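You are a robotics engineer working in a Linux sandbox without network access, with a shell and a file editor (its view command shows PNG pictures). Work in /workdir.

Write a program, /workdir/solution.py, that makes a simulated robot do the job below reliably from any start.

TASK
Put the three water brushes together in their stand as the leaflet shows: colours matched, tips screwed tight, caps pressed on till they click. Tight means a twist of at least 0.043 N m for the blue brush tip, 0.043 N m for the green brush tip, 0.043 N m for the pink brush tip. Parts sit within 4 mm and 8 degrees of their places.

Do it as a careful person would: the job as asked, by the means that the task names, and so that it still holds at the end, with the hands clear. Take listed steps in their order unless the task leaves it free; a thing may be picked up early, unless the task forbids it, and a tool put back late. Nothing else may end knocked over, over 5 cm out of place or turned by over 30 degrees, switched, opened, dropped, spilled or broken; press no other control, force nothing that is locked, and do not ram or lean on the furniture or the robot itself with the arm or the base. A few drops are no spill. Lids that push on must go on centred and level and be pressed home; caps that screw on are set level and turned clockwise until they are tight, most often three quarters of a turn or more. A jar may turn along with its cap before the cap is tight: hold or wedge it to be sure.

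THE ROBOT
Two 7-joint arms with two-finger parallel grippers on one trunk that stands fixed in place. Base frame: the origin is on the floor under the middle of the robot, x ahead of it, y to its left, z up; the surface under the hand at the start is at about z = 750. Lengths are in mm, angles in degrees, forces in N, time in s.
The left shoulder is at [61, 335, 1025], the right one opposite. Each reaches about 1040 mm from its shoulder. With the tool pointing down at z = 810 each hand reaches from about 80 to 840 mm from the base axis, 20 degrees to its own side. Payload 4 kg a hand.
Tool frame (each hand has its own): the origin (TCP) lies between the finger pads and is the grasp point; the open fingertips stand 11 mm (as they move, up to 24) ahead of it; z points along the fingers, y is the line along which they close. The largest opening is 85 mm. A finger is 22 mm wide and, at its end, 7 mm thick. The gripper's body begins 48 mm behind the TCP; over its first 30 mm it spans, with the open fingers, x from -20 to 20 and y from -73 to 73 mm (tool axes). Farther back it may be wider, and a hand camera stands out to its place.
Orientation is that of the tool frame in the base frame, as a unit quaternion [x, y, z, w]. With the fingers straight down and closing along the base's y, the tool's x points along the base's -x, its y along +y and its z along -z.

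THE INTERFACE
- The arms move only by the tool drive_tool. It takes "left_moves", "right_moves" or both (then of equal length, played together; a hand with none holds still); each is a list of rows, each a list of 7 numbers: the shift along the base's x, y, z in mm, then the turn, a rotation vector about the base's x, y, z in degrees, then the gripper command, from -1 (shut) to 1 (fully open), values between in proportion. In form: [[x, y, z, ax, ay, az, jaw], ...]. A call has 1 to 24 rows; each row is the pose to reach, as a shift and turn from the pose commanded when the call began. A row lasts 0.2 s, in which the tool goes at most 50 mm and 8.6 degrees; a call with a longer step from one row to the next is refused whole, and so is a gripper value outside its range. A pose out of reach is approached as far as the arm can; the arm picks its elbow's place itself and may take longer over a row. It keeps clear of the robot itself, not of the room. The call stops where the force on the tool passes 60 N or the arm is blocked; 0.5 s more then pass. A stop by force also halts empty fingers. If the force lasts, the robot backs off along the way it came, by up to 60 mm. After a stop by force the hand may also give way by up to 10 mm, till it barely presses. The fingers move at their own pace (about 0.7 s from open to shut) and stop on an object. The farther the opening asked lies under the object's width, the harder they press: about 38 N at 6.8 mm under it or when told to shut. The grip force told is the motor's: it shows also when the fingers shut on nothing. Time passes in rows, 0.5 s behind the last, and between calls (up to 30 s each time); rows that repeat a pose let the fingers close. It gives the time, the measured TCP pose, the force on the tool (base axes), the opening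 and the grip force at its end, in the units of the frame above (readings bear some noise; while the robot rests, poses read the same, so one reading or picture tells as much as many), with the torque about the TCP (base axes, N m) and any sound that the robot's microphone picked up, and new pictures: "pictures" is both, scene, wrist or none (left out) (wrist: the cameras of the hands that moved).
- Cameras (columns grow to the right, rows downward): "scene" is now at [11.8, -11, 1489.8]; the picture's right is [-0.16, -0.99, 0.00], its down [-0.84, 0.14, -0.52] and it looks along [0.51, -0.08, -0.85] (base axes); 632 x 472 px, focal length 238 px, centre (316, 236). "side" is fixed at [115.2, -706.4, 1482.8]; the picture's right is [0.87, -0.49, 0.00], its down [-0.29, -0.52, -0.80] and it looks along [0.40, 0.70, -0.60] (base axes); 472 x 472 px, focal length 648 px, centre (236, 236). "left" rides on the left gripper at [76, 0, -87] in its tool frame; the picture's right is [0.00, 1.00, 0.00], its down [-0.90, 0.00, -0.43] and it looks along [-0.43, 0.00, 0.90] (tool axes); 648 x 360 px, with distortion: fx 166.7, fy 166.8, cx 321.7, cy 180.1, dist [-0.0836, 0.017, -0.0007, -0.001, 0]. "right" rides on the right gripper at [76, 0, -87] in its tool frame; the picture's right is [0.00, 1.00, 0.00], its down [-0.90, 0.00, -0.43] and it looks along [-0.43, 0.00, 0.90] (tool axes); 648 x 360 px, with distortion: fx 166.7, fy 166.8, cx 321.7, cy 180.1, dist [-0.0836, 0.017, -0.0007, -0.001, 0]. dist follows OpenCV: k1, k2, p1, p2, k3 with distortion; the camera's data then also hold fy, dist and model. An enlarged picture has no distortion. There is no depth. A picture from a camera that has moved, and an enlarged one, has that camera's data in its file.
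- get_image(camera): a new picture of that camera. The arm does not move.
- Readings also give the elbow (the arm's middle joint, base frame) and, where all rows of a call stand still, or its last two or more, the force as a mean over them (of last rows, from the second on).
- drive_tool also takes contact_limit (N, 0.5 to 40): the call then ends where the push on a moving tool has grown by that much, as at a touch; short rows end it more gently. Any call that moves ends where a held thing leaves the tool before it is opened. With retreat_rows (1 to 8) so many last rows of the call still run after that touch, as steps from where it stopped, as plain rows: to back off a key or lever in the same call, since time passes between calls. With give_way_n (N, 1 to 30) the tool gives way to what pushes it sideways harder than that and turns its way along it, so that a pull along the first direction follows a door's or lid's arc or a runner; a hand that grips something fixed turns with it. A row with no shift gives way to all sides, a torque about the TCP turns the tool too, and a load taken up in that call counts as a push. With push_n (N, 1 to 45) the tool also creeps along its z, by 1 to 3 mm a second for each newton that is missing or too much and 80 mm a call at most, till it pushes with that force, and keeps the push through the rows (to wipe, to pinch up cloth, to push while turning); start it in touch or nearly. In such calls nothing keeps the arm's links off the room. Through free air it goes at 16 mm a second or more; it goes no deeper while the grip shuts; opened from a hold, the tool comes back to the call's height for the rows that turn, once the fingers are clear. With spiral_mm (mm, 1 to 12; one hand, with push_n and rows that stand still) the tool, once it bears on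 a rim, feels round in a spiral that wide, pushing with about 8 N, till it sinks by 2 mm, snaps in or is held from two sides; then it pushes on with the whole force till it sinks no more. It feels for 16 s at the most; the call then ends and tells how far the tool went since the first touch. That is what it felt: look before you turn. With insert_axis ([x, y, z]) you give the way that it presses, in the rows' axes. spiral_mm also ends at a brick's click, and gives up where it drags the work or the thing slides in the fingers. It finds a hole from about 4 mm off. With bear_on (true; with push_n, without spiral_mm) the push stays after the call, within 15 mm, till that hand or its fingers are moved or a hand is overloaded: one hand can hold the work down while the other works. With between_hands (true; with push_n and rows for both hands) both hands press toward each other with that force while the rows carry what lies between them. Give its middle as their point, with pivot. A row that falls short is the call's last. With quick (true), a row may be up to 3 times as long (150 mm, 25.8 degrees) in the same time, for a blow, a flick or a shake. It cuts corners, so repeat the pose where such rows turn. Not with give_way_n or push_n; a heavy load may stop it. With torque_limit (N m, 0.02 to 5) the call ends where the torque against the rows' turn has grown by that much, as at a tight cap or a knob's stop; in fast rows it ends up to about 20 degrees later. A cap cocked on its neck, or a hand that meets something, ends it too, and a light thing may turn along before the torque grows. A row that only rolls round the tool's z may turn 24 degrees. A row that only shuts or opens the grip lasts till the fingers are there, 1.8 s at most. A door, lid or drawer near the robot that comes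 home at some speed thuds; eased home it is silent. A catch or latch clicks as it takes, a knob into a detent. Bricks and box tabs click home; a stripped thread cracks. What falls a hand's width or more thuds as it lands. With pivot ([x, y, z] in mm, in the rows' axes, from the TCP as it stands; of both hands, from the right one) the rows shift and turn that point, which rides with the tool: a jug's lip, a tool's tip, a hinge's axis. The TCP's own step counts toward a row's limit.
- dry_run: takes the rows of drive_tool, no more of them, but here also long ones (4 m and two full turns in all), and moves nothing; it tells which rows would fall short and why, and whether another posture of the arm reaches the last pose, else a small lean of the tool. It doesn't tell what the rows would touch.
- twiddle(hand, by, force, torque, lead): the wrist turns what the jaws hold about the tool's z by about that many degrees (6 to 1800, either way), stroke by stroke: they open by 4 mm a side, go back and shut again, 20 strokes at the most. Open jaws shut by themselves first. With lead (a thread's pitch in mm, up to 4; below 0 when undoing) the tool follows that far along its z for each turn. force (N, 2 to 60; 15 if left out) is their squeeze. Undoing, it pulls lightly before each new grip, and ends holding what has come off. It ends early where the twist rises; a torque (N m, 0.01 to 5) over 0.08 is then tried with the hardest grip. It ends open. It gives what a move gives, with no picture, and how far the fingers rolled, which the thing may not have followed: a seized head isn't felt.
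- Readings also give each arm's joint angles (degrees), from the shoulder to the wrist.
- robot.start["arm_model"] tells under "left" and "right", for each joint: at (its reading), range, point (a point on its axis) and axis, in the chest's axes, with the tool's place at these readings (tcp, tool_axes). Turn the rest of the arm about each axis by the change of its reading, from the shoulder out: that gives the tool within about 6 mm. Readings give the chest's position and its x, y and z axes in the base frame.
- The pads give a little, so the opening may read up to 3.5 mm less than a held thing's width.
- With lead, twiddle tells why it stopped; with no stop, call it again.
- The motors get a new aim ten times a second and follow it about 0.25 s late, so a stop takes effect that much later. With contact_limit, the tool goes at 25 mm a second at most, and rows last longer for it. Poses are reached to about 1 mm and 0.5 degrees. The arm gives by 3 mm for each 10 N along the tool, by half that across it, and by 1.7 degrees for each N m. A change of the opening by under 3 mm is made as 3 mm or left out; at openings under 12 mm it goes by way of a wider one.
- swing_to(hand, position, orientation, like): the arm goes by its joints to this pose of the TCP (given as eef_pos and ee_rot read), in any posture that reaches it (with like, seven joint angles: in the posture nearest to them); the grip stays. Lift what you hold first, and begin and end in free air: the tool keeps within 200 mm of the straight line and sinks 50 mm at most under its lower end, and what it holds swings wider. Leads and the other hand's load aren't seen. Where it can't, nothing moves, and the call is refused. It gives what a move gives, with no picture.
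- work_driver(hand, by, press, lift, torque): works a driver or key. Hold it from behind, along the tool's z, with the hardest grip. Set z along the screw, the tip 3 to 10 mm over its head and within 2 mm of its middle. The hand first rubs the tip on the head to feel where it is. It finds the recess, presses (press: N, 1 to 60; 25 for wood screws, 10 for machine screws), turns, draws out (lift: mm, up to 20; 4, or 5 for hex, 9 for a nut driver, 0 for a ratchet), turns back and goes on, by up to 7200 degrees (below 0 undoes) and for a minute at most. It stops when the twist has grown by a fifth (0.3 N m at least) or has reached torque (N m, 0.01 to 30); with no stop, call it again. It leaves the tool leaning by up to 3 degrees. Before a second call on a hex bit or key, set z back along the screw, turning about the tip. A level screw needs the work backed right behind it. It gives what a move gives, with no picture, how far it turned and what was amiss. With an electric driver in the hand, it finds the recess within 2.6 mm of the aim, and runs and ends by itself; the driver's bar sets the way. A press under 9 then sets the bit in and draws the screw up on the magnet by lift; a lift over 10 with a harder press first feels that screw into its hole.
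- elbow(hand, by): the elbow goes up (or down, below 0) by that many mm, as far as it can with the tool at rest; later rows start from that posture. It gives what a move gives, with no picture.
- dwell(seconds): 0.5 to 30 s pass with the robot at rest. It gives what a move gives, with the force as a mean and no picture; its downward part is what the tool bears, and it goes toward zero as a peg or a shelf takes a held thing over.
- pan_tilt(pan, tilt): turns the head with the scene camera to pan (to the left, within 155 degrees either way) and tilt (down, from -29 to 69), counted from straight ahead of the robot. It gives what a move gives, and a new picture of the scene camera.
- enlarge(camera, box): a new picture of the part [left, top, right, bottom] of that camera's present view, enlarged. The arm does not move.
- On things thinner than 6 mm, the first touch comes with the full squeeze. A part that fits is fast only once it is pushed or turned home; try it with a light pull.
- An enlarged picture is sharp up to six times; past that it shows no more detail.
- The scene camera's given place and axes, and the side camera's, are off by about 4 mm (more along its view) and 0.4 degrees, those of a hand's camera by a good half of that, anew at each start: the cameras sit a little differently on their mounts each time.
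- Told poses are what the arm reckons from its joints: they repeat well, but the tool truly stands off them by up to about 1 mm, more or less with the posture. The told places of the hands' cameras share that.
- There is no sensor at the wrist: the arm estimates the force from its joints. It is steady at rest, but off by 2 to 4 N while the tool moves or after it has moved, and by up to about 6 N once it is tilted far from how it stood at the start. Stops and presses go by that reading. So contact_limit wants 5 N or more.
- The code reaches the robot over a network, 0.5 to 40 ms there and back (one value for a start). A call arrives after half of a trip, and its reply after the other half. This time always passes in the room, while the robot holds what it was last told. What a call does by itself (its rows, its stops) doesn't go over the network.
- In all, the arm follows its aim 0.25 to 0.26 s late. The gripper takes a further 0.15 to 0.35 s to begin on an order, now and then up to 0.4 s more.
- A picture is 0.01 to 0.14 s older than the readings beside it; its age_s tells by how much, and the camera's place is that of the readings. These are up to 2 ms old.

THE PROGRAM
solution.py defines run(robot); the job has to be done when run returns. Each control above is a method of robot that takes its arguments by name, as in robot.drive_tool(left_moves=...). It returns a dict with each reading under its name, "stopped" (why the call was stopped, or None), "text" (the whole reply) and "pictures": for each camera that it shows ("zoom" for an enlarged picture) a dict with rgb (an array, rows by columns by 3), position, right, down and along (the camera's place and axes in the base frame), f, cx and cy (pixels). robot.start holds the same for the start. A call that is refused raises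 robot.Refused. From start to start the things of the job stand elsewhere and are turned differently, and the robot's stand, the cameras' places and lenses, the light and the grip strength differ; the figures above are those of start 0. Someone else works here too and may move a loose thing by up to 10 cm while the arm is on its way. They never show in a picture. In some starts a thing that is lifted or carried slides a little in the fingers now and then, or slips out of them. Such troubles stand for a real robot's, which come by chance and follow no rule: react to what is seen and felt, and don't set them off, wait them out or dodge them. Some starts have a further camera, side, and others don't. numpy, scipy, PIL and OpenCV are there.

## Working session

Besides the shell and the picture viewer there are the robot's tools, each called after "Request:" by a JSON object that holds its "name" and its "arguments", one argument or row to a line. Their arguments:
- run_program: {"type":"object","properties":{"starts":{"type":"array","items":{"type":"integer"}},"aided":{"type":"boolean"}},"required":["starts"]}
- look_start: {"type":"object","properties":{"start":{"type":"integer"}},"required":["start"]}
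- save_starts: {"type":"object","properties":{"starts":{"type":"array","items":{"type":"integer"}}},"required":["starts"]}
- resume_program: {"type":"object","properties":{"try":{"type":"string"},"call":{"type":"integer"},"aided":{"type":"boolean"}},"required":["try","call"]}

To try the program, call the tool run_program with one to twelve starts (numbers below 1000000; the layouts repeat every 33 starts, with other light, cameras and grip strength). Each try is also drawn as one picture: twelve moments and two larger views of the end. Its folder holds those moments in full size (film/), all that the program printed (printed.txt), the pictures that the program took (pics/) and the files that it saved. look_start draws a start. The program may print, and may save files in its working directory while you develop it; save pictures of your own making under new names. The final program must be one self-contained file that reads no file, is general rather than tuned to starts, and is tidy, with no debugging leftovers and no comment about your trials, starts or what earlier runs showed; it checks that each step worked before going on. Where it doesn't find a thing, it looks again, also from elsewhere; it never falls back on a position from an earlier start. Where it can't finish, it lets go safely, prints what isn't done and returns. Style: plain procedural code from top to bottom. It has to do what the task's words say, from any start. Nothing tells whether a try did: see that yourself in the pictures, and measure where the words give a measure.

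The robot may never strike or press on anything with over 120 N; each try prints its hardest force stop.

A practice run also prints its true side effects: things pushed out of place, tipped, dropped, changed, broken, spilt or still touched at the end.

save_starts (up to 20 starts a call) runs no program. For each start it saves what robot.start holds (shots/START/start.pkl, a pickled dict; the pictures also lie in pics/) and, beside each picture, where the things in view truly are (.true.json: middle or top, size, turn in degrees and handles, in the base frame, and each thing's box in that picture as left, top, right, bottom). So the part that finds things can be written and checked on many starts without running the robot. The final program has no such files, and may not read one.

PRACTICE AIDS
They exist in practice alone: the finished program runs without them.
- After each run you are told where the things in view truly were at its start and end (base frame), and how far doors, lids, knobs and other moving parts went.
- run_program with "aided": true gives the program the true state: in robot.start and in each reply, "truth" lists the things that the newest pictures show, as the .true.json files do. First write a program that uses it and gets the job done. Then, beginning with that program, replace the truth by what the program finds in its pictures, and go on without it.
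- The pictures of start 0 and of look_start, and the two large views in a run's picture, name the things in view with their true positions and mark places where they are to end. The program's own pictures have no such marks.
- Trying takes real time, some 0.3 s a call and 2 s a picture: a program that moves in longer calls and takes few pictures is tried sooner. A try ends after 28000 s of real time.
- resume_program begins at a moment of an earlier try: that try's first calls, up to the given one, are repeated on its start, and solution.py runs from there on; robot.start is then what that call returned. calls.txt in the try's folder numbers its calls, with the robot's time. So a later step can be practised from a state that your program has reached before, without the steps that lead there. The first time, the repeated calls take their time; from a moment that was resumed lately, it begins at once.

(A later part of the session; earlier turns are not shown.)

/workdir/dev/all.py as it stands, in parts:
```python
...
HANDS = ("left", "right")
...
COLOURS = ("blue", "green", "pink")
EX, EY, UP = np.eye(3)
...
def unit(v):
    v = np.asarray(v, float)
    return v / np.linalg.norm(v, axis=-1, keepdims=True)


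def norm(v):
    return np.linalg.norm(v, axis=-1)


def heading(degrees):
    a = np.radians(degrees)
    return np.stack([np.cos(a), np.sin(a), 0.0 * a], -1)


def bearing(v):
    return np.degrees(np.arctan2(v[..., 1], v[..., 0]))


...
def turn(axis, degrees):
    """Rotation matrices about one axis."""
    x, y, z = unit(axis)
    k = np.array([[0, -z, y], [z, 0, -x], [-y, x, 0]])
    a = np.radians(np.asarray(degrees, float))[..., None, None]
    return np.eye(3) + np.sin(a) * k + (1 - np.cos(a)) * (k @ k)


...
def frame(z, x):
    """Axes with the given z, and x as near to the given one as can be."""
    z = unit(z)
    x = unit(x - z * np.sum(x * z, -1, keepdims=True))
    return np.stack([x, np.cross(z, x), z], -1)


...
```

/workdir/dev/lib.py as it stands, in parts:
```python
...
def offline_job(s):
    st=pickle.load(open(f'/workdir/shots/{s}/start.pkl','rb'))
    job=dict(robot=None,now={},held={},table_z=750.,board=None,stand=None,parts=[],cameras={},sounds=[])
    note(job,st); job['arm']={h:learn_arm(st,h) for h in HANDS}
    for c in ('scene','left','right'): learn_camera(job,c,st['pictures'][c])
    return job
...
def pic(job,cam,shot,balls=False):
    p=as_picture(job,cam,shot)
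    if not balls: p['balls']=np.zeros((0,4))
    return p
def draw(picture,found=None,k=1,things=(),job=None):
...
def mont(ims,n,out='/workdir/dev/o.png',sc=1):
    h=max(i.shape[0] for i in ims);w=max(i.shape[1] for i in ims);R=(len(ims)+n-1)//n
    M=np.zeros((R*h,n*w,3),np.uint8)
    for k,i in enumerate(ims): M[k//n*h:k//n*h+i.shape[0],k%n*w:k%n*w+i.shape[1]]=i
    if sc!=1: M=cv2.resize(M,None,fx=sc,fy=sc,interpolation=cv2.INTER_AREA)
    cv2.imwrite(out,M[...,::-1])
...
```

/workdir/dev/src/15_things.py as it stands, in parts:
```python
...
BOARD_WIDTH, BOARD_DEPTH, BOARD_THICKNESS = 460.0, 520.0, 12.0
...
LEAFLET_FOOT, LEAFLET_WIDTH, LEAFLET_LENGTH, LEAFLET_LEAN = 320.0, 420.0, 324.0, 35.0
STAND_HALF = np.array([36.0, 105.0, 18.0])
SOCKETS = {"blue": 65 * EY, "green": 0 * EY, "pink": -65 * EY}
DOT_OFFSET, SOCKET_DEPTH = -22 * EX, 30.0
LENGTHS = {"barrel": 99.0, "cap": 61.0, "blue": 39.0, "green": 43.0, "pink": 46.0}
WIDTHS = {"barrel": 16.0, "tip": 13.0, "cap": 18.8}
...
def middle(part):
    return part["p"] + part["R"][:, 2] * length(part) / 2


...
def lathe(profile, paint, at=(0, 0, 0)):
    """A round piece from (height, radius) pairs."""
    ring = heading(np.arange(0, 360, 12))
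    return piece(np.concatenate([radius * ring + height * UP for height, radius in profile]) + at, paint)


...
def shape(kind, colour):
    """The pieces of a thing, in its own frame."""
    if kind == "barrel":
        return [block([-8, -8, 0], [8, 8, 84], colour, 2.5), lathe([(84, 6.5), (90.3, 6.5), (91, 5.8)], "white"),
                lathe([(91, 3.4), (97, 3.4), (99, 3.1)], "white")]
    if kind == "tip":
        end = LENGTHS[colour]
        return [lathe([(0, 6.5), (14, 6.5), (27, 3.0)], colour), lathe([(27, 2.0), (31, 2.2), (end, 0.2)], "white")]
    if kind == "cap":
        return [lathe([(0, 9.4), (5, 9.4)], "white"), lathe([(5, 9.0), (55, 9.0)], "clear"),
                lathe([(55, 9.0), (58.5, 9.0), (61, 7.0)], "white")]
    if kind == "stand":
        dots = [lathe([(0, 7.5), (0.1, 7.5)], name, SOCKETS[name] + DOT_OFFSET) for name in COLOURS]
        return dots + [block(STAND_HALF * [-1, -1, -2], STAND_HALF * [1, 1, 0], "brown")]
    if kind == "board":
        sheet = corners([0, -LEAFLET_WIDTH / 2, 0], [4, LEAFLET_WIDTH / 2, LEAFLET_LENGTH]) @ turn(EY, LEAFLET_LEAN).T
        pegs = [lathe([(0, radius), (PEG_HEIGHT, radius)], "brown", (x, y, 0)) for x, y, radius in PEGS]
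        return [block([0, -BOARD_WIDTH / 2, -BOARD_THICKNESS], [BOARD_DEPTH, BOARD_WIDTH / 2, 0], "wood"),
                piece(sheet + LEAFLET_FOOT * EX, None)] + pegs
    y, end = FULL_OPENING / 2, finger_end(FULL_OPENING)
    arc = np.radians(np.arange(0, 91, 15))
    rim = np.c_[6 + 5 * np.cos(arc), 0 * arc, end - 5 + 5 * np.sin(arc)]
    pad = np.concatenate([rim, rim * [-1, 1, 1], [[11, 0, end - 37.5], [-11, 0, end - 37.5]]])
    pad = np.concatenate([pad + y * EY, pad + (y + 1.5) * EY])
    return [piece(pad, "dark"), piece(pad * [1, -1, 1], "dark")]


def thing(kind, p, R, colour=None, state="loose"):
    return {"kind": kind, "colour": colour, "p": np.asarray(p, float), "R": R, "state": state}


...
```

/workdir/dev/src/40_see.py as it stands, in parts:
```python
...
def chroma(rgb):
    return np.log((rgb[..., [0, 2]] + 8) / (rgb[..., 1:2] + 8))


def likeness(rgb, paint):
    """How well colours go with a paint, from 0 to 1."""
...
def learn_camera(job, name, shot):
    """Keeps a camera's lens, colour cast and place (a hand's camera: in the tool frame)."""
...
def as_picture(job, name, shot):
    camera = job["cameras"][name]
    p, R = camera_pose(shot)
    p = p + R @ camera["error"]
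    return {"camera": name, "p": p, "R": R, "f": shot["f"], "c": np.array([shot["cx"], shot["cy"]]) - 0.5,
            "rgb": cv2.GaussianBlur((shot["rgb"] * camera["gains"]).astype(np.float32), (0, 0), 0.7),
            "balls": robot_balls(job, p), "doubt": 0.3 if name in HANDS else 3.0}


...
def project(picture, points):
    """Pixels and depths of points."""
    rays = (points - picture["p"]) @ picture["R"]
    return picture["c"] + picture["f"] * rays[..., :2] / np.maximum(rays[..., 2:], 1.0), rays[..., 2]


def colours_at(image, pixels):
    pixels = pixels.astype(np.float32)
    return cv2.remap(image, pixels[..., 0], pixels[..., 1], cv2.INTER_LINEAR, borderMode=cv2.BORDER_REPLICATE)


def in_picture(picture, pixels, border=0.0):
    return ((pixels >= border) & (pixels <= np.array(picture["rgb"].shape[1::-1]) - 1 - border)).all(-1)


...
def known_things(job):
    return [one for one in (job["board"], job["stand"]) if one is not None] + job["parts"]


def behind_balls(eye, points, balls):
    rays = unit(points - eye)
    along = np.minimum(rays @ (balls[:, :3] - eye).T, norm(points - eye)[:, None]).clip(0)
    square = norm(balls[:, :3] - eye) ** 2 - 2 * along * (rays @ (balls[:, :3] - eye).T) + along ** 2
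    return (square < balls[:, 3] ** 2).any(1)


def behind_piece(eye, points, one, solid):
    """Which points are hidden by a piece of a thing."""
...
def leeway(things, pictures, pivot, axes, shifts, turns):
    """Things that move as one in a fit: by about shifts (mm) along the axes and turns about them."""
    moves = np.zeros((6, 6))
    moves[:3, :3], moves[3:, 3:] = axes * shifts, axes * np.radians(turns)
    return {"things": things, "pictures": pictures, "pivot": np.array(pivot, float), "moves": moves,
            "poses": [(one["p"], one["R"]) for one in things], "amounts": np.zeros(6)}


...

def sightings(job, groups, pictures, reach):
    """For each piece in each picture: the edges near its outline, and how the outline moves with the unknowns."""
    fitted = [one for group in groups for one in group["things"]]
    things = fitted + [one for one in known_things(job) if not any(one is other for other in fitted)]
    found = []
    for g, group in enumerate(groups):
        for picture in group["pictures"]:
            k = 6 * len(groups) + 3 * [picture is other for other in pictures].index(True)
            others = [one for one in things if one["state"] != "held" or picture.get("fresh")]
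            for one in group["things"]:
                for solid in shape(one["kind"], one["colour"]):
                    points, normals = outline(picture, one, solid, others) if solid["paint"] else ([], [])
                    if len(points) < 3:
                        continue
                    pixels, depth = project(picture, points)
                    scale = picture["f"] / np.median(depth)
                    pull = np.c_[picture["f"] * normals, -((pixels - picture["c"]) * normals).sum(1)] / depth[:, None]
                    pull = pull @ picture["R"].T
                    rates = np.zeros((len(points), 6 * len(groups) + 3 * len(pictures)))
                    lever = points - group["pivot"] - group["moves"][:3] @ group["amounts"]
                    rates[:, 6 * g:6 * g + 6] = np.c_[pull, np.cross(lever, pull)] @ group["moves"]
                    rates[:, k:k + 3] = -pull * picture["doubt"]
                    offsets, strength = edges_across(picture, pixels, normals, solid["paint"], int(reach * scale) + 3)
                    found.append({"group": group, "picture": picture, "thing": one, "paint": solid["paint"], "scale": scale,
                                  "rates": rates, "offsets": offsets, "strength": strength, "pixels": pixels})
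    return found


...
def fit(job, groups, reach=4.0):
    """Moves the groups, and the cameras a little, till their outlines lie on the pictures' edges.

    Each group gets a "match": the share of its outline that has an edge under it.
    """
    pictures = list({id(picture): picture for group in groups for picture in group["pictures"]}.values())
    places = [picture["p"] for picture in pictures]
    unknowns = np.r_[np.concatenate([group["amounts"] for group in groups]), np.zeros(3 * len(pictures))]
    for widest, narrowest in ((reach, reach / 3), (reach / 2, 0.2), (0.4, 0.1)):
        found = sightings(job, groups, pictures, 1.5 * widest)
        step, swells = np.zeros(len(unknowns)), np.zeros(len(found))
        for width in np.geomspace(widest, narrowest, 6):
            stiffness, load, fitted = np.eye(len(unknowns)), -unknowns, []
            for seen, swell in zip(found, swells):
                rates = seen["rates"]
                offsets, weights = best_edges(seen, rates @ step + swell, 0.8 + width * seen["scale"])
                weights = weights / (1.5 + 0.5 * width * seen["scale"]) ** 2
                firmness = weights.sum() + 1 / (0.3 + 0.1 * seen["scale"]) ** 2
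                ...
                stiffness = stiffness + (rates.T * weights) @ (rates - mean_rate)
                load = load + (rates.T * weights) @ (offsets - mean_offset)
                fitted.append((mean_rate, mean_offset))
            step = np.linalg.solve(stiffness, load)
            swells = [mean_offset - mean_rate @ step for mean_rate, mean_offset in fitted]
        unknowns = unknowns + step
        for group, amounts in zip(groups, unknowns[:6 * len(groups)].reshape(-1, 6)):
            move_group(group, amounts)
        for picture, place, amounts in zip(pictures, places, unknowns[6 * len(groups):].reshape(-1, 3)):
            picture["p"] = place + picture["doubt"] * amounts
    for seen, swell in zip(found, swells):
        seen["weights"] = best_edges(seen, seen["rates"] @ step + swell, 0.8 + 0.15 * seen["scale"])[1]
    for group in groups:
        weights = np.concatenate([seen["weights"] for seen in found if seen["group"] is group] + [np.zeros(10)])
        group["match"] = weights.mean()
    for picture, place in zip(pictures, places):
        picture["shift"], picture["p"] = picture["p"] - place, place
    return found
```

View /workdir/dev/o.png

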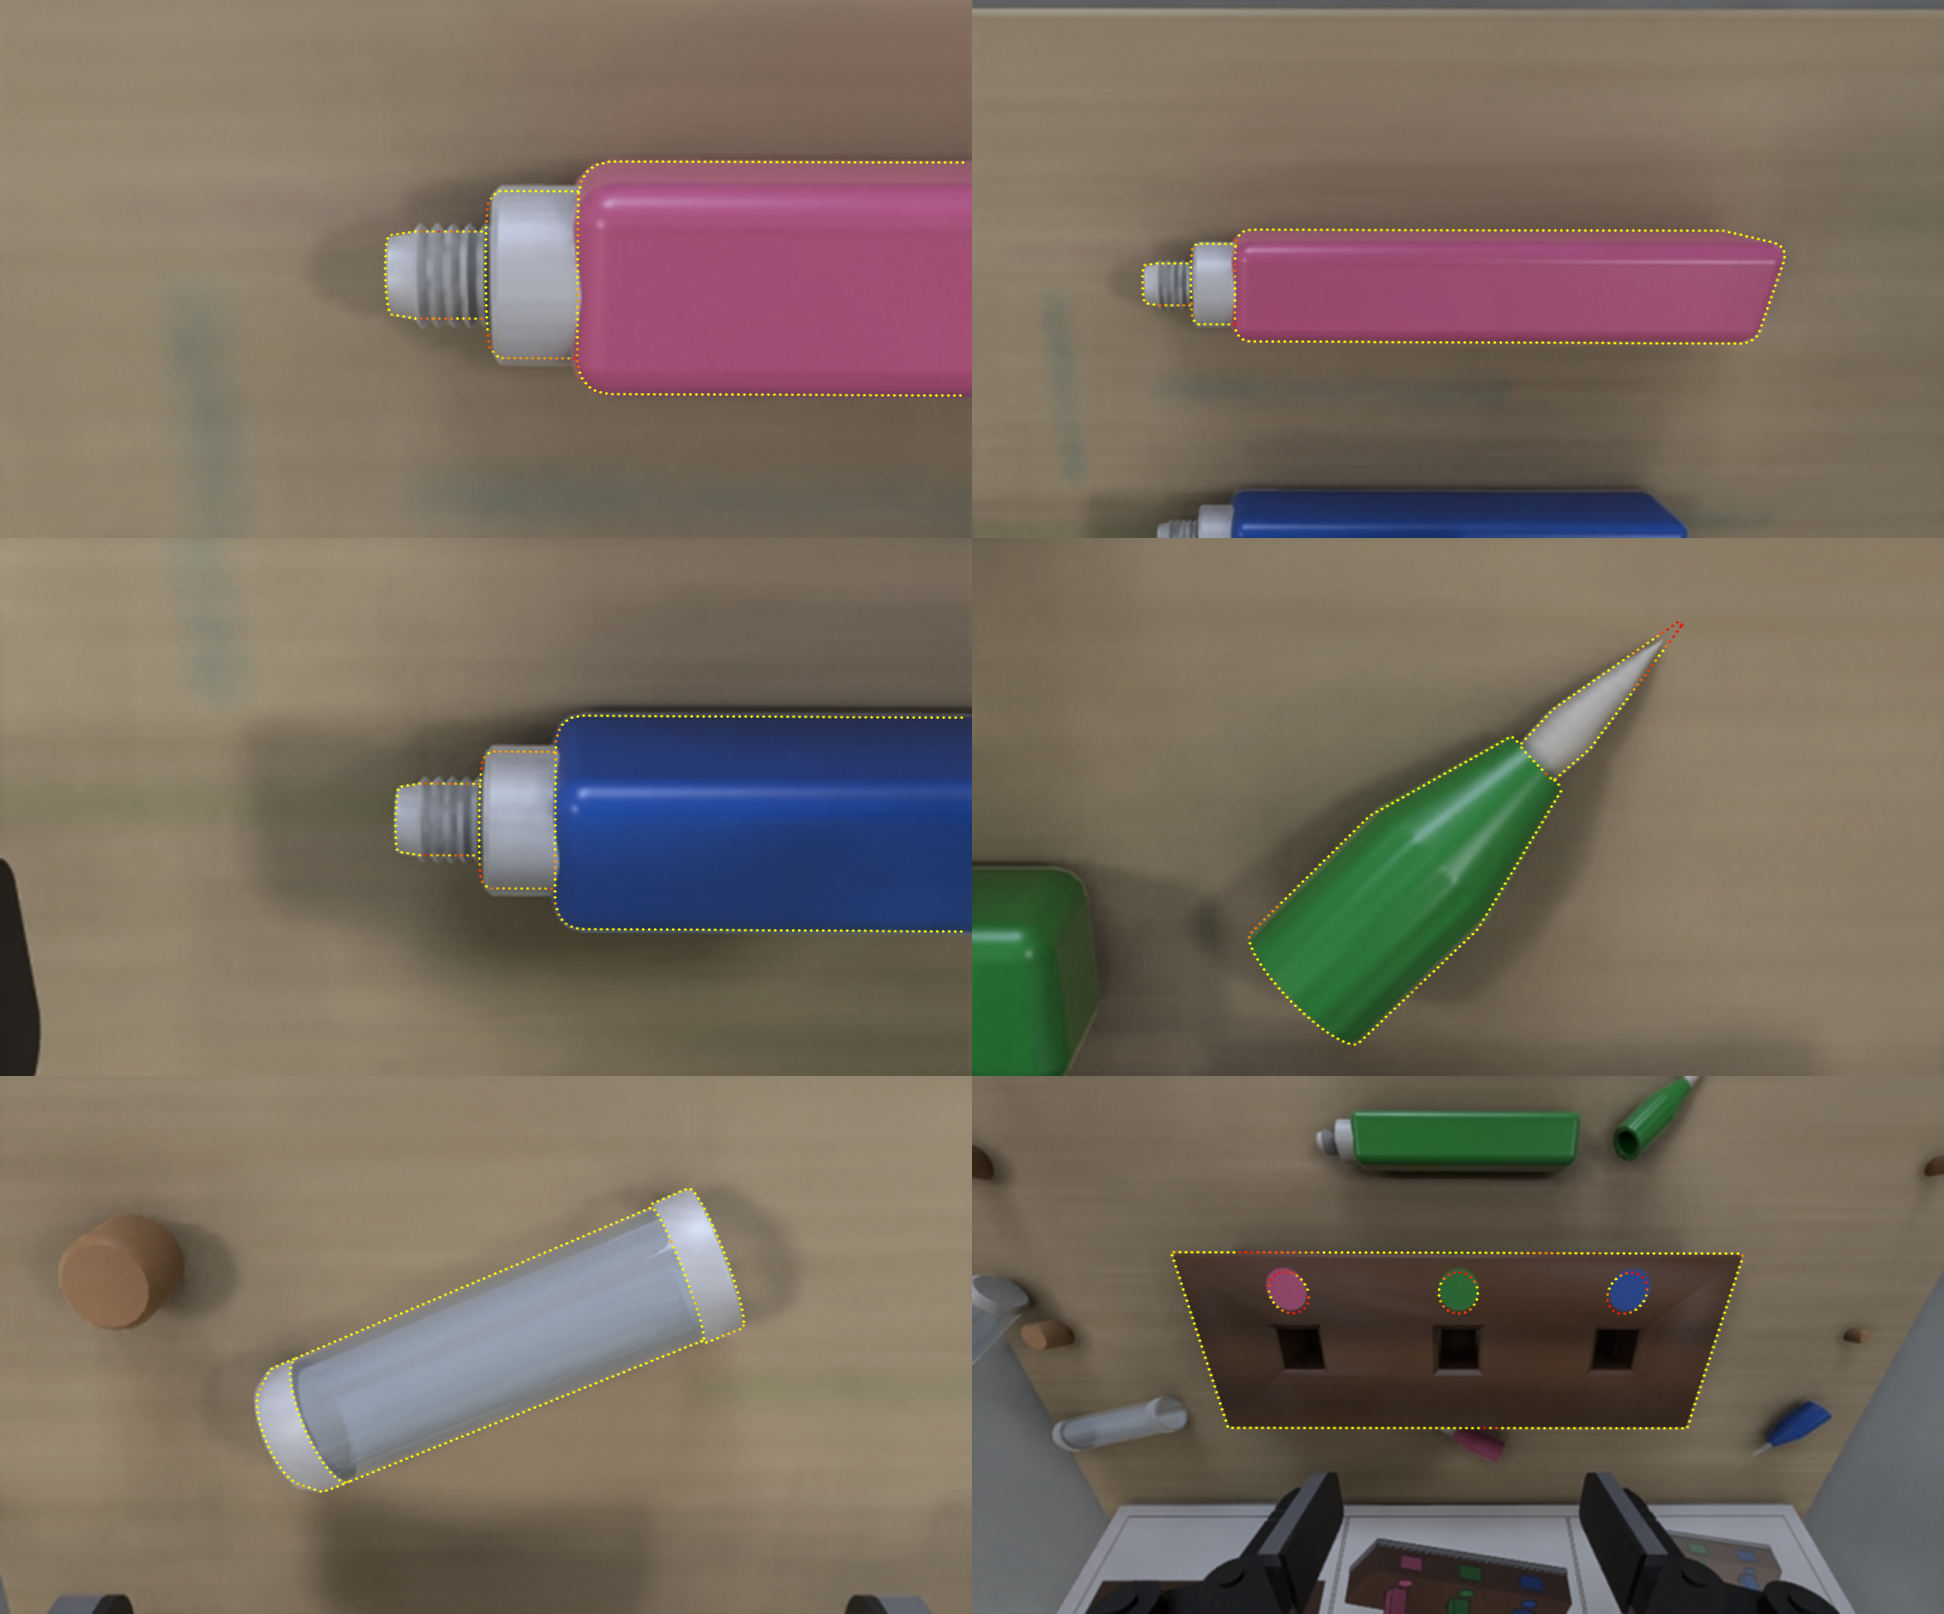

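```bash
cd /workdir && python3 - <<'EOF'
p='dev/src/15_things.py'; s=open(p).read()
s=s.replace('lathe([(84, 6.5), (90.3, 6.5), (91, 5.8)], "white")','lathe([(84, 7.0), (90.2, 7.0), (90.8, 6.3)], "white")')
s=s.replace('lathe([(91, 3.4), (97, 3.4), (99, 3.1)], "white")','lathe([(90.8, 3.7), (96.5, 3.7), (99, 3.1)], "white")')
s=s.replace("-22 * EX, 30.0","-23 * EX, 30.0").replace("[(0, 7.5), (0.1, 7.5)]","[(0, 8), (0.1, 8)]")
open(p,'w').write(s)
p='dev/src/40_see.py'; s=open(p).read()
s=s.replace('''def sightings(job, groups, pictures, reach):''','''def viewpoint(picture):
    return picture["camera"], picture["time"]


def sightings(job, groups, views, reach):''')
s=s.replace('''3 * [picture is other for other in pictures].index(True)''','''3 * views.index(viewpoint(picture))''')
s=s.replace('''6 * len(groups) + 3 * len(pictures)))''','''6 * len(groups) + 3 * len(views)))''')
s=s.replace('''    places = [picture["p"] for picture in pictures]
''','''    places, views = [picture["p"] for picture in pictures], list(dict.fromkeys(map(viewpoint, pictures)))
''')
s=s.replace("np.zeros(3 * len(pictures))]","np.zeros(3 * len(views))]").replace("sightings(job, groups, pictures, 1.5","sightings(job, groups, views, 1.5")
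s=s.replace('''        for picture, place, amounts in zip(pictures, places, unknowns[6 * len(groups):].reshape(-1, 3)):
            picture["p"] = place + picture["doubt"] * amounts
''','''        errors = dict(zip(views, unknowns[6 * len(groups):].reshape(-1, 3)))
        for picture, place in zip(pictures, places):
            picture["p"] = place + picture["doubt"] * errors[viewpoint(picture)]
''')
s=s.replace('''    return {"camera": name, "p": p,''','''    return {"camera": name, "time": job["now"]["time_s"], "p": p,''')
s=s.replace('"doubt": 0.3 if name in HANDS else 3.0}','"doubt": 0.3 if name in HANDS else 2.0}')
open(p,'w').write(s)
EOF
cat > dev/src/50_find.py <<'EOF'


# ---------------------------------------------------------------- finding things in pictures

def top_view(pictures, p, R, low, high, step, covers=()):
    """Pictures from one viewpoint, laid out on the level plane of frame (p, R); covers are (thing, piece) pairs."""
    x, y = np.meshgrid(np.arange(low[0], high[0], step), np.arange(low[1], high[1], step))
    points = p + np.stack([x, y, 0 * x], -1) @ R.T
    rgb, shown = np.zeros(points.shape, np.float32), np.zeros(x.shape, bool)
    for picture in pictures:
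        pixels, depth = project(picture, points)
        colours, inside = colours_at(picture["rgb"], pixels), in_picture(picture, pixels) & (depth > 0)
        both = inside & shown
        if both.sum() > 50:
            colours *= np.median(rgb[both].sum(-1) / (colours[both].sum(-1) + 1))
        rgb[inside & ~shown] = colours[inside & ~shown]
        shown |= inside
    eye, grid = pictures[0]["p"], points[1::3, 1::3]
    hidden = behind_balls(eye, grid.reshape(-1, 3), pictures[0]["balls"])
    for one, solid in covers:
        hidden |= behind_piece(eye, grid.reshape(-1, 3), one, solid)
    hidden = cv2.resize(hidden.reshape(grid.shape[:2]).astype(np.float32), x.shape[::-1])
    return {"points": points, "rgb": rgb, "shown": shown & (hidden < 0.05), "step": step, "R": R, "eye": eye}


def matches(view, layers, score_of, angles, count=1, apart=15.0):
    """The best places of a template in a top view, as (score, point, direction).

    score_of gets a function that gives a layer's mean over a rectangle (x, y, length, width) of the template.
    """
    rows, columns = view["shown"].shape
    size, step = int(np.hypot(rows, columns)), view["step"]
    best, best_angle = np.full((rows, columns), -9.0), np.zeros((rows, columns))
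    for angle in angles:
        axes = turn(UP, angle)[:2, :2]
        warp = np.c_[axes, np.array([columns, rows]) / 2 - axes @ [size / 2, size / 2]]
        turned = {name: cv2.warpAffine(layer.astype(np.float32), warp, (size, size), flags=cv2.INTER_LINEAR | cv2.WARP_INVERSE_MAP)
                  for name, layer in layers.items()}

        def mean(name, x, y, long, wide):
            blurred = cv2.blur(turned[name], (int(long / step) | 1, int(wide / step) | 1))
            return np.roll(blurred, (-round(y / step), -round(x / step)), (0, 1))

        score = cv2.warpAffine(score_of(mean), warp, (columns, rows))
        best_angle[score > best], best = angle, np.maximum(best, score)
    found = []
    for _ in range(count):
        peak = np.unravel_index(best.argmax(), best.shape)
        found.append((best[peak], view["points"][peak], view["R"] @ heading(best_angle[peak])))
        best[norm(view["points"] - view["points"][peak]) < apart] = -9
    return found


def paint_layers(view, paints):
    return {paint: likeness(view["rgb"], paint) * view["shown"] for paint in paints}


def board_template(mean):
    """Wood up to the leaflet's foot, none round it, and paper behind it."""
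    half = LEAFLET_FOOT / 2
    rim = mean("wood", -half - 14, 0, 20, 440) + sum(mean("wood", 0, y, 300, 24) for y in (-246, 246))
    return (mean("wood", 0, 0, LEAFLET_FOOT, BOARD_WIDTH) - 0.2 * rim - 0.3 * mean("wood", half + 50, 0, 90, 380)
            + 0.2 * mean("bright", half + 90, 0, 160, 380))


def stand_template(mean):
    dots = sum(mean(name, *(SOCKETS[name] + DOT_OFFSET)[:2], 9, 9) for name in COLOURS)
    return mean("brown", 0, 0, 66, 204) + dots / 3


def barrel_template(mean):
    return mean("paint", 0, 0, 80, 13) - 0.2 * mean("paint", 0, 0, 100, 40)


def tip_template(mean):
    return mean("paint", 0, 0, 23, 9) - 0.3 * np.maximum(mean("paint", -21, 0, 8, 9), mean("paint", 21, 0, 8, 9))


def cap_template(mean):
    """Two ends that are lighter than what lies round them, with a grey tube between them."""
    ends = []
    for x in (-27, 27):
        around = [mean("light", x, -17, 9, 5), mean("light", x, 17, 9, 5), mean("light", 1.55 * x, 0, 5, 13)]
        ends.append(np.minimum(mean("light", x, 0, 5, 11) - np.median(around, 0), 0.3))
    tube = mean("light", 0, 0, 42, 9) - (mean("light", 0, -14, 46, 4) + mean("light", 0, 14, 46, 4)) / 2
    return 2.5 * np.minimum(*ends) + 1.5 * np.clip(tube, -0.2, 0.15) + 2 * (mean("grey", 0, 0, 54, 9) - 1)


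def spot_board(job, picture):
    view = top_view([picture], (job["table_z"] + BOARD_THICKNESS) * UP, np.eye(3), (-50, -800), (1200, 800), 5.0)
    bright = view["rgb"].min(-1) > 1.1 * np.median(view["rgb"].min(-1)[view["shown"]])
    layers = paint_layers(view, ["wood"]) | {"bright": bright & view["shown"]}
    score, point, direction = matches(view, layers, board_template, np.arange(0, 360, 3))[0]
    return thing("board", point - direction * LEAFLET_FOOT / 2, frame(UP, direction)) if score > 0.35 else None


def fit_fixtures(job, things, pictures, shift, reach):
    """Fits the board or the stand, or both; the parts that are in the stand go with it."""
    groups = []
    for one in things:
        carried = [part for part in job["parts"] if part["state"] != "loose" and part["state"] != "held" and one["kind"] == "stand"]
        pivot = one["p"] + (one["kind"] == "board") * one["R"][:, 0] * LEAFLET_FOOT / 2
        groups.append(leeway([one] + carried, pictures, pivot, np.eye(3), shift, [0, 0, 3]))
    return groups, fit(job, groups, reach)


def spot_stand(job, pictures):
    """The stand's pose from its dots, or None."""
    board = job["board"]
    view = top_view(pictures, board["p"] + 2 * STAND_HALF[2] * UP, board["R"], (-60, -380), (420, 380), 2.0,
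                    [(board, shape("board", None)[1])])
    score, point, direction = matches(view, paint_layers(view, COLOURS + ("brown",)), stand_template, np.arange(0, 360, 3))[0]
    return (point, frame(UP, direction)) if score > 0.9 else None


def floor_height(job, points):
    """Height of the board or the table under points."""
    board = job["board"]
    x, y, _ = np.moveaxis((points - board["p"]) @ board["R"], -1, 0)
    return np.where((x > 0) & (x < BOARD_DEPTH) & (np.abs(y) < BOARD_WIDTH / 2), board["p"][2], job["table_z"])


def lying(job, kind, colour, eye, point, direction):
    """A part as it would lie where the ray from an eye through a point meets it."""
    ray = unit(point - eye)
    centre = point + ray * (job["board"]["p"][2] + WIDTHS[kind] / 2 - point[2]) / ray[2]
    centre = point + ray * (floor_height(job, centre) + WIDTHS[kind] / 2 - point[2]) / ray[2]
    axis = unit(direction - (kind == "tip") * 0.12 * UP)
    return thing(kind, centre - axis * {"barrel": 42, "tip": 12.5, "cap": 30.5}[kind], frame(axis, UP), colour)


def lying_leeway(part, pictures, shift=5.0, lift=2.0):
    level = frame(UP, part["R"][:, 2] + 1e-6 * EX)
    turns = [0.5, 2, 6] if part["kind"] == "barrel" else [0, 6, 8]
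    return leeway([part], pictures, middle(part), level, [shift, shift, lift], turns)


def better_way_round(job, parts, pictures, reach):
    """Of guesses at one part, the one that fits the pictures best; it gets that match."""
    for part in parts:
        group = lying_leeway(part, pictures)
        fit(job, [group], reach)
        part["match"] = group["match"]
    return max(parts, key=lambda part: part["match"])


def spot_parts(job, pictures, kind, colour, count, low=(-110, -420), high=(440, 420)):
    """Likely new parts of one sort in pictures from one viewpoint, the likeliest first."""
    board = job["board"]
    covers = [(one, solid) for one in known_things(job) for solid in shape(one["kind"], one["colour"])
              if solid["paint"] != "wood" and (one["kind"] != "board" or solid["paint"] is None)]
    view = top_view(pictures, board["p"] + 2 * UP, board["R"], low, high, 1.5, covers)
    if kind == "cap":
        red, blue = np.moveaxis(chroma(view["rgb"]), -1, 0)
        layers = {"light": np.log(view["rgb"][..., 2] + 10),
                  "grey": np.clip(2 - np.hypot(red, blue) / 0.12, 0, 1) * view["shown"]}
    else:
        layers = {"paint": paint_layers(view, [colour])[colour]}
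    template, least = {"barrel": (barrel_template, 0.45), "tip": (tip_template, 0.3), "cap": (cap_template, 0.1)}[kind]
    found = []
    for score, point, direction in matches(view, layers, template, np.arange(0, 180, 7.5), count + 2):
        if score > least:
            guesses = [lying(job, kind, colour, view["eye"], point, way * direction) for way in (1, -1)]
            part = better_way_round(job, guesses, pictures, 4.0)
            part["score"] = score
            found.append(part)
    return sorted(found, key=lambda part: -part["match"] - 0.5 * part["score"])
EOF
cat > dev/t5.py <<'EOF'
exec(open('/workdir/dev/lib.py').read())
ims=[]
for s in map(int,sys.argv[1:]):
    job=offline_job(s); d=pickle.load(open(f'runs/006_start{s}/survey.pkl','rb')); t0=time.time()
    learn_camera(job,'scene',d['wide'])
    T=d['truth']; TT={t['name']:t for t in T}
    b=spot_board(job,pic(job,'scene',d['wide'])); job['board']=b
    tiles=[pic(job,'scene',x) for x in d['scene']]
    for x in tiles: x['doubt']=0.01
    p0=b['p'].copy()
    G,f=fit_fixtures(job,[b],tiles,[10,10,.01],12)
    st=thing('stand',*spot_stand(job,tiles)); job['stand']=st
    G2,f2=fit_fixtures(job,[st],tiles,[5,5,.01],4)
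    tb=np.array(d['board']['centre'])-260*heading(d['board']['yaw']+90)
    off=(st['p']-TT['water brush stand']['centre'])*[1,1,0]
    print(s,'board',(p0-tb)[:2],(b['p']-tb)[:2],round(bearing(b['R'][:,0])-d['board']['yaw']-90,1),round(G[0]['match'],2),'stand',off[:2],round((bearing(st['R'][:,0])-TT['water brush stand']['yaw']-90+180)%360-180,1),round(G2[0]['match'],2),round(time.time()-t0,1))
    out=[]
    for kind,col,n in [('barrel',c,1) for c in COLOURS]+[('tip',c,1) for c in COLOURS]+[('cap',None,3)]:
        c=spot_parts(job,tiles,kind,col,n)
        tr=[np.array(t['centre']) for t in T if kind in t['name'] and (col or '') in t['name']]
        out.append(kind[0]+(col or ' ')[0]+':'+','.join('%.2f/%.2f/%d'%(x['score'],x['match'],min([norm((middle(x)-off-q)[:2]) for q in tr]+[999])) for x in c))
        job['parts']+=[x for x in c[:n] if x['match']>.3]
    print('    ',' '.join(out),round(time.time()-t0,1))
    if len(sys.argv)<4: ims+=[draw(x,None,1,known_things(job),job) for x in tiles]
if ims: mont(ims,2)
EOF
python3 dev/t5.py 0 2 3 5 8 10 11 13 15 17 18 19
```

```text
0 board [0. 5.] [1.05 6.49] -0.2 0.83 stand [0.63 4.89] -0.4 0.61 1.1
     bb:0.92/0.90/1,0.76/0.62/7,0.76/0.61/25 bg:0.91/0.88/0,0.79/0.61/25,0.78/0.60/7 bp:0.91/0.87/1,0.78/0.63/6,0.75/0.62/26 tb:0.98/0.77/2,0.35/0.22/4,0.34/0.18/13 tg:0.97/0.73/1,0.41/0.14/17,0.37/0.16/10 tp:0.72/0.66/2 c :0.98/0.70/0,0.98/0.13/503,0.98/0.11/241,0.98/0.01/250,0.98/0.01/244 5.2
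2 board [-5.  0.] [-4.68 -0.52] -0.1 0.77 stand [-1.59 -1.3 ] -0.6 0.47 1.2
     bb:0.92/0.89/3,0.78/0.65/8,0.78/0.62/6 bg:0.91/0.86/3,0.79/0.59/9,0.76/0.50/29 bp:0.92/0.87/3,0.80/0.60/9,0.76/0.50/28 tb:0.96/0.86/3,0.38/0.21/3 tg:0.98/0.76/3,0.42/0.10/17,0.36/0.09/2 tp:1.00/0.77/3,0.41/0.20/13,0.41/0.17/16 c :0.98/0.84/4,0.98/0.73/3,0.98/0.16/222,0.98/0.01/237,0.98/0.01/244 7.3
3 board [-10.   0.] [-6.1 -0.1] 0.5 0.78 stand [-4.96  2.66] 0.9 0.67 1.1
     bb:0.92/0.86/1,0.78/0.62/4,0.77/0.53/1 bg:0.91/0.85/1,0.77/0.56/7,0.77/0.50/14 bp:0.92/0.84/2,0.77/0.61/4,0.79/0.56/5 tb:0.98/0.75/3,0.32/0.17/5 tg:0.98/0.79/2,0.45/0.17/14,0.34/0.14/14 tp:0.98/0.75/4,0.40/0.18/4,0.43/0.11/14 c :0.98/0.62/1,0.98/0.17/209,0.98/0.14/209,0.98/0.02/108,0.98/0.01/107 7.1
5 board [-5.  0.] [-3.18 -0.47] 0.0 0.59 stand [-4.58 -2.48] 0.2 0.44 1.3
     bb:0.92/0.81/1,0.77/0.51/10,0.76/0.47/7 bg:0.91/0.78/1,0.77/0.53/10,0.77/0.50/7 bp:0.92/0.80/1,0.79/0.61/6,0.76/0.56/10 tb:0.97/0.75/1,0.36/0.21/1,0.30/0.13/14 tg:0.98/0.82/0,0.42/0.19/12,0.31/0.17/22 tp:0.99/0.76/3,0.46/0.24/10,0.46/0.23/15 c :0.98/0.75/3,0.98/0.11/328,0.98/0.09/304,0.98/0.01/211,0.98/0.01/200 7.8
8 board [-5.  0.] [0.83 0.58] -0.2 0.84 stand [1.32 0.2 ] -0.3 0.77 1.1
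     bb:0.91/0.88/1,0.76/0.63/7,0.78/0.60/8 bg:0.90/0.83/0,0.78/0.59/7,0.76/0.57/10 bp:0.91/0.86/0,0.77/0.68/7,0.78/0.67/7 tb:0.97/0.61/0,0.36/0.22/2,0.36/0.13/26 tg:0.97/0.69/0,0.47/0.20/14,0.45/0.16/2 tp:0.97/0.65/1,0.54/0.17/19,0.50/0.11/27 c :0.98/0.78/1,0.98/0.08/336,0.98/0.04/344,0.98/0.03/282,0.98/0.03/278 5.2
10 board [10.  0.] [12.63 -0.55] 0.0 0.78 stand [17.12  0.18] 0.6 0.42 1.2
     bb:0.91/0.88/4,0.78/0.63/9,0.77/0.59/6 bg:0.90/0.90/4,0.77/0.62/6,0.77/0.59/5 bp:0.91/0.80/4,0.78/0.51/7,0.77/0.46/14 tb:0.91/0.80/4,0.43/0.17/30,0.32/0.20/4 tg:0.96/0.86/5,0.47/0.25/12,0.47/0.16/13 tp:0.94/0.75/3,0.55/0.17/17,0.49/0.14/5 c :0.98/0.82/6,0.98/0.25/28,0.98/0.10/283,0.98/0.02/226,0.98/0.01/213 7.9
11 board [-7.29 -0.29] [-2.25  1.34] -0.1 0.72 stand [-1.3   0.74] 0.2 0.49 1.1
     bb:0.91/0.89/0,0.84/0.87/0,0.77/0.55/11 bg:0.90/0.87/0,0.86/0.87/1,0.76/0.56/6 bp:0.91/0.79/0,0.85/0.79/1,0.76/0.43/11 tb:0.75/0.68/2 tg:0.97/0.74/1,0.43/0.20/12,0.33/0.17/31 tp:1.00/0.78/1,0.51/0.20/13,0.37/0.21/1 c :0.98/0.63/1,0.98/0.59/1,0.98/0.21/357,0.98/0.02/269,0.98/0.02/266 6.0
13 board [-5. 10.] [-2.12  9.44] 0.5 0.81 stand [-1.06 11.74] -0.6 0.56 1.1
     bb:0.92/0.89/2,0.77/0.62/9,0.77/0.59/6 bg:0.91/0.87/1,0.79/0.57/7,0.76/0.54/3 bp:0.92/0.85/2,0.79/0.61/9,0.77/0.53/6 tb:0.98/0.56/2,0.42/0.21/1,0.37/0.17/15 tg:0.97/0.85/2,0.44/0.24/14,0.36/0.13/12 tp:1.00/0.82/1,0.36/0.14/1,0.41/0.12/15 c :0.98/0.15/283,0.98/0.12/287,0.98/0.07/281,0.98/0.01/214,0.98/0.01/210 6.0
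15 board [5. 0.] [ 6.96 -2.93] 0.3 0.86 stand [10.66 -1.  ] 0.5 0.61 1.0
     bb:0.91/0.87/4,0.78/0.65/10,0.77/0.62/26 bg:0.90/0.87/4,0.76/0.65/9,0.79/0.60/24 bp:0.90/0.87/4,0.78/0.67/10,0.78/0.61/27 tb:0.95/0.75/5,0.39/0.21/6,0.41/0.14/13 tg:0.97/0.77/4,0.48/0.17/15,0.47/0.15/2 tp:0.97/0.72/4,0.53/0.15/31,0.44/0.15/19 c :0.98/0.72/9,0.98/0.27/42,0.98/0.11/614,0.98/0.04/179,0.98/0.02/167 5.2
17 board [0. 5.] [1.66 7.66] -0.1 0.66 stand [6.73 6.85] -0.2 0.51 1.0
     bb:0.93/0.79/5,0.78/0.52/8,0.79/0.48/7 bg:0.91/0.88/5,0.79/0.60/9,0.76/0.53/8 bp:0.92/0.85/6,0.80/0.60/7,0.76/0.53/12 tb:0.97/0.80/6,0.37/0.17/11 tg:0.99/0.79/5,0.42/0.24/23,0.39/0.15/8 tp:1.00/0.74/4,0.45/0.15/21,0.36/0.15/12 c :0.98/0.17/184,0.98/0.11/186,0.98/0.10/197,0.98/0.01/207,0.98/0.01/206 6.1
18 board [ 0. -5.] [ 1.96 -4.12] 0.0 0.69 stand [ 7.24 -4.19] 0.1 0.56 1.1
     bb:0.91/0.89/6,0.79/0.55/10,0.76/0.41/29 bg:0.90/0.88/5,0.78/0.57/10,0.76/0.40/30 bp:0.91/0.83/7,0.78/0.53/10,0.76/0.44/12 tb:0.96/0.65/4,0.35/0.21/18,0.33/0.15/18 tg:1.00/0.76/4,0.44/0.21/24,0.40/0.22/5 tp:0.99/0.79/5,0.43/0.18/10,0.44/0.12/19 c :0.98/0.22/443,0.98/0.07/473,0.98/0.06/477,0.98/0.01/274,0.98/0.01/275 6.1
19 board [5. 5.] [6.22 2.54] 0.1 0.84 stand [6.19 2.86] 0.1 0.78 1.0
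     bb:0.91/0.93/0,0.77/0.66/6,0.76/0.65/14 bg:0.90/0.91/0,0.78/0.66/10,0.75/0.59/31 bp:0.91/0.88/0,0.78/0.69/6,0.75/0.66/6 tb:0.93/0.75/0,0.42/0.15/16,0.37/0.14/19 tg:1.00/0.78/0,0.37/0.21/2,0.38/0.16/18 tp:0.97/0.76/1,0.46/0.25/33,0.39/0.24/8 c :0.98/0.42/5,0.98/0.23/479,0.98/0.04/592,0.98/0.04/196,0.98/0.03/194 5.2
```

```bash
cd /workdir && python3 - <<'EOF'
p='dev/src/50_find.py'; s=open(p).read()
s=s.replace('''{"light": np.log(view["rgb"][..., 2] + 10),''','''{"light": np.log((view["rgb"][..., 2] + 10) / 300) * view["rgb"].any(-1),''')
s=s.replace('''np.arange(0, 180, 7.5), count + 2):''','''np.arange(0, 180, 7.5), count, 15 if kind == "cap" else 50):''')
open(p,'w').write(s)
p='dev/t5.py'; s=open(p).read()
s=s.replace("c=spot_parts(job,tiles,kind,col,n)","c=spot_parts(job,tiles,kind,col,8 if n==3 else 1)")
s=s.replace("    print(s,'board'","    if 0: print(s,'board'").replace("print('    ',' '.join(out)","print(s,' '.join(out[-1:])")
open(p,'w').write(s)
EOF
python3 dev/t5.py 0 2 3 5 8 10 11 13 15 17 18 19
```

```text
0 c :0.98/0.70/0,0.98/0.57/2,0.98/0.52/217,0.98/0.51/189,0.98/0.49/229,0.98/0.49/276,0.98/0.47/256,0.98/0.45/240 4.8
2 c :0.98/0.84/3,0.98/0.84/4,0.98/0.73/3,0.98/0.37/133,0.98/0.33/129,0.98/0.32/139,0.98/0.32/134,0.98/0.30/130 6.5
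3 c :0.98/0.86/2,0.98/0.80/0,0.98/0.62/1,0.98/0.38/104,0.98/0.38/75,0.98/0.38/82,0.98/0.36/95,0.98/0.28/112 6.3
5 c :0.98/0.85/1,0.98/0.75/3,0.98/0.33/283,0.98/0.33/276,0.98/0.32/279,0.98/0.32/283,0.98/0.31/274,0.98/0.30/292 6.5
8 c :0.98/0.78/1,0.98/0.70/2,0.98/0.67/3,0.98/0.38/151,0.98/0.34/132,0.98/0.34/159,0.98/0.33/107,0.98/0.32/140 4.6
10 c :0.98/0.82/6,0.98/0.69/3,0.95/0.44/50,0.93/0.42/73,0.98/0.31/44,0.98/0.30/40,0.94/0.29/58,0.98/0.25/28 7.0
11 c :0.98/0.67/0,0.98/0.63/1,0.98/0.59/1,0.98/0.39/123,0.98/0.37/146,0.98/0.35/135,0.98/0.33/114,0.98/0.31/108 5.6
13 c :0.98/0.85/1,0.98/0.80/0,0.98/0.38/95,0.98/0.36/102,0.98/0.36/112,0.98/0.35/122,0.98/0.35/89,0.98/0.24/87 5.7
15 c :0.98/0.85/4,0.98/0.72/9,0.98/0.70/1,0.98/0.47/90,0.98/0.45/126,0.98/0.44/112,0.98/0.44/101,0.98/0.27/42 5.0
17 c :0.98/0.74/5,0.98/0.41/258,0.98/0.39/257,0.98/0.38/170,0.98/0.37/265,0.98/0.35/133,0.98/0.31/268,0.98/0.31/266 5.7
18 c :0.98/0.73/4,0.98/0.63/3,0.98/0.44/205,0.98/0.43/198,0.98/0.32/185,0.98/0.32/196,0.98/0.32/182,0.98/0.32/193 5.6
19 c :0.98/0.65/0,0.94/0.45/378,0.98/0.42/5,0.92/0.44/221,0.90/0.44/363,0.92/0.42/257,0.90/0.40/239,0.93/0.29/307 4.9
```

```bash
cd /workdir && cat > dev/t6.py <<'EOF'
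exec(open('/workdir/dev/lib.py').read())
ims=[]
for s in map(int,sys.argv[1:]):
    job=offline_job(s); d=pickle.load(open(f'runs/006_start{s}/survey.pkl','rb')); t0=time.time()
    learn_camera(job,'scene',d['wide'])
    b=spot_board(job,pic(job,'scene',d['wide'])); job['board']=b
    tiles=[pic(job,'scene',x) for x in d['scene']]
    for x in tiles: x['doubt']=0.01
    fit_fixtures(job,[b],tiles,[10,10,.01],12)
    job['stand']=thing('stand',*spot_stand(job,tiles))
    c=spot_parts(job,tiles,'cap',None,8)
    v=top_view(tiles,b['p']+2*UP,b['R'],(-110,-420),(440,420),1.0)
    im=np.clip(v['rgb'],0,255).astype('u1')
    for x in c:
        a,e=[((q-b['p'])@b['R'])[:2]+[110,420] for q in (x['p'],x['p']+61*x['R'][:,2])]
        cv2.line(im,tuple(a.astype(int)),tuple(e.astype(int)),(255,0,0),1)
    ims.append(np.ascontiguousarray(im.transpose(1,0,2)[::-1,::-1]))
mont(ims,2)
EOF
python3 dev/t6.py 0 13 17 19
```

```text
(no output)
```

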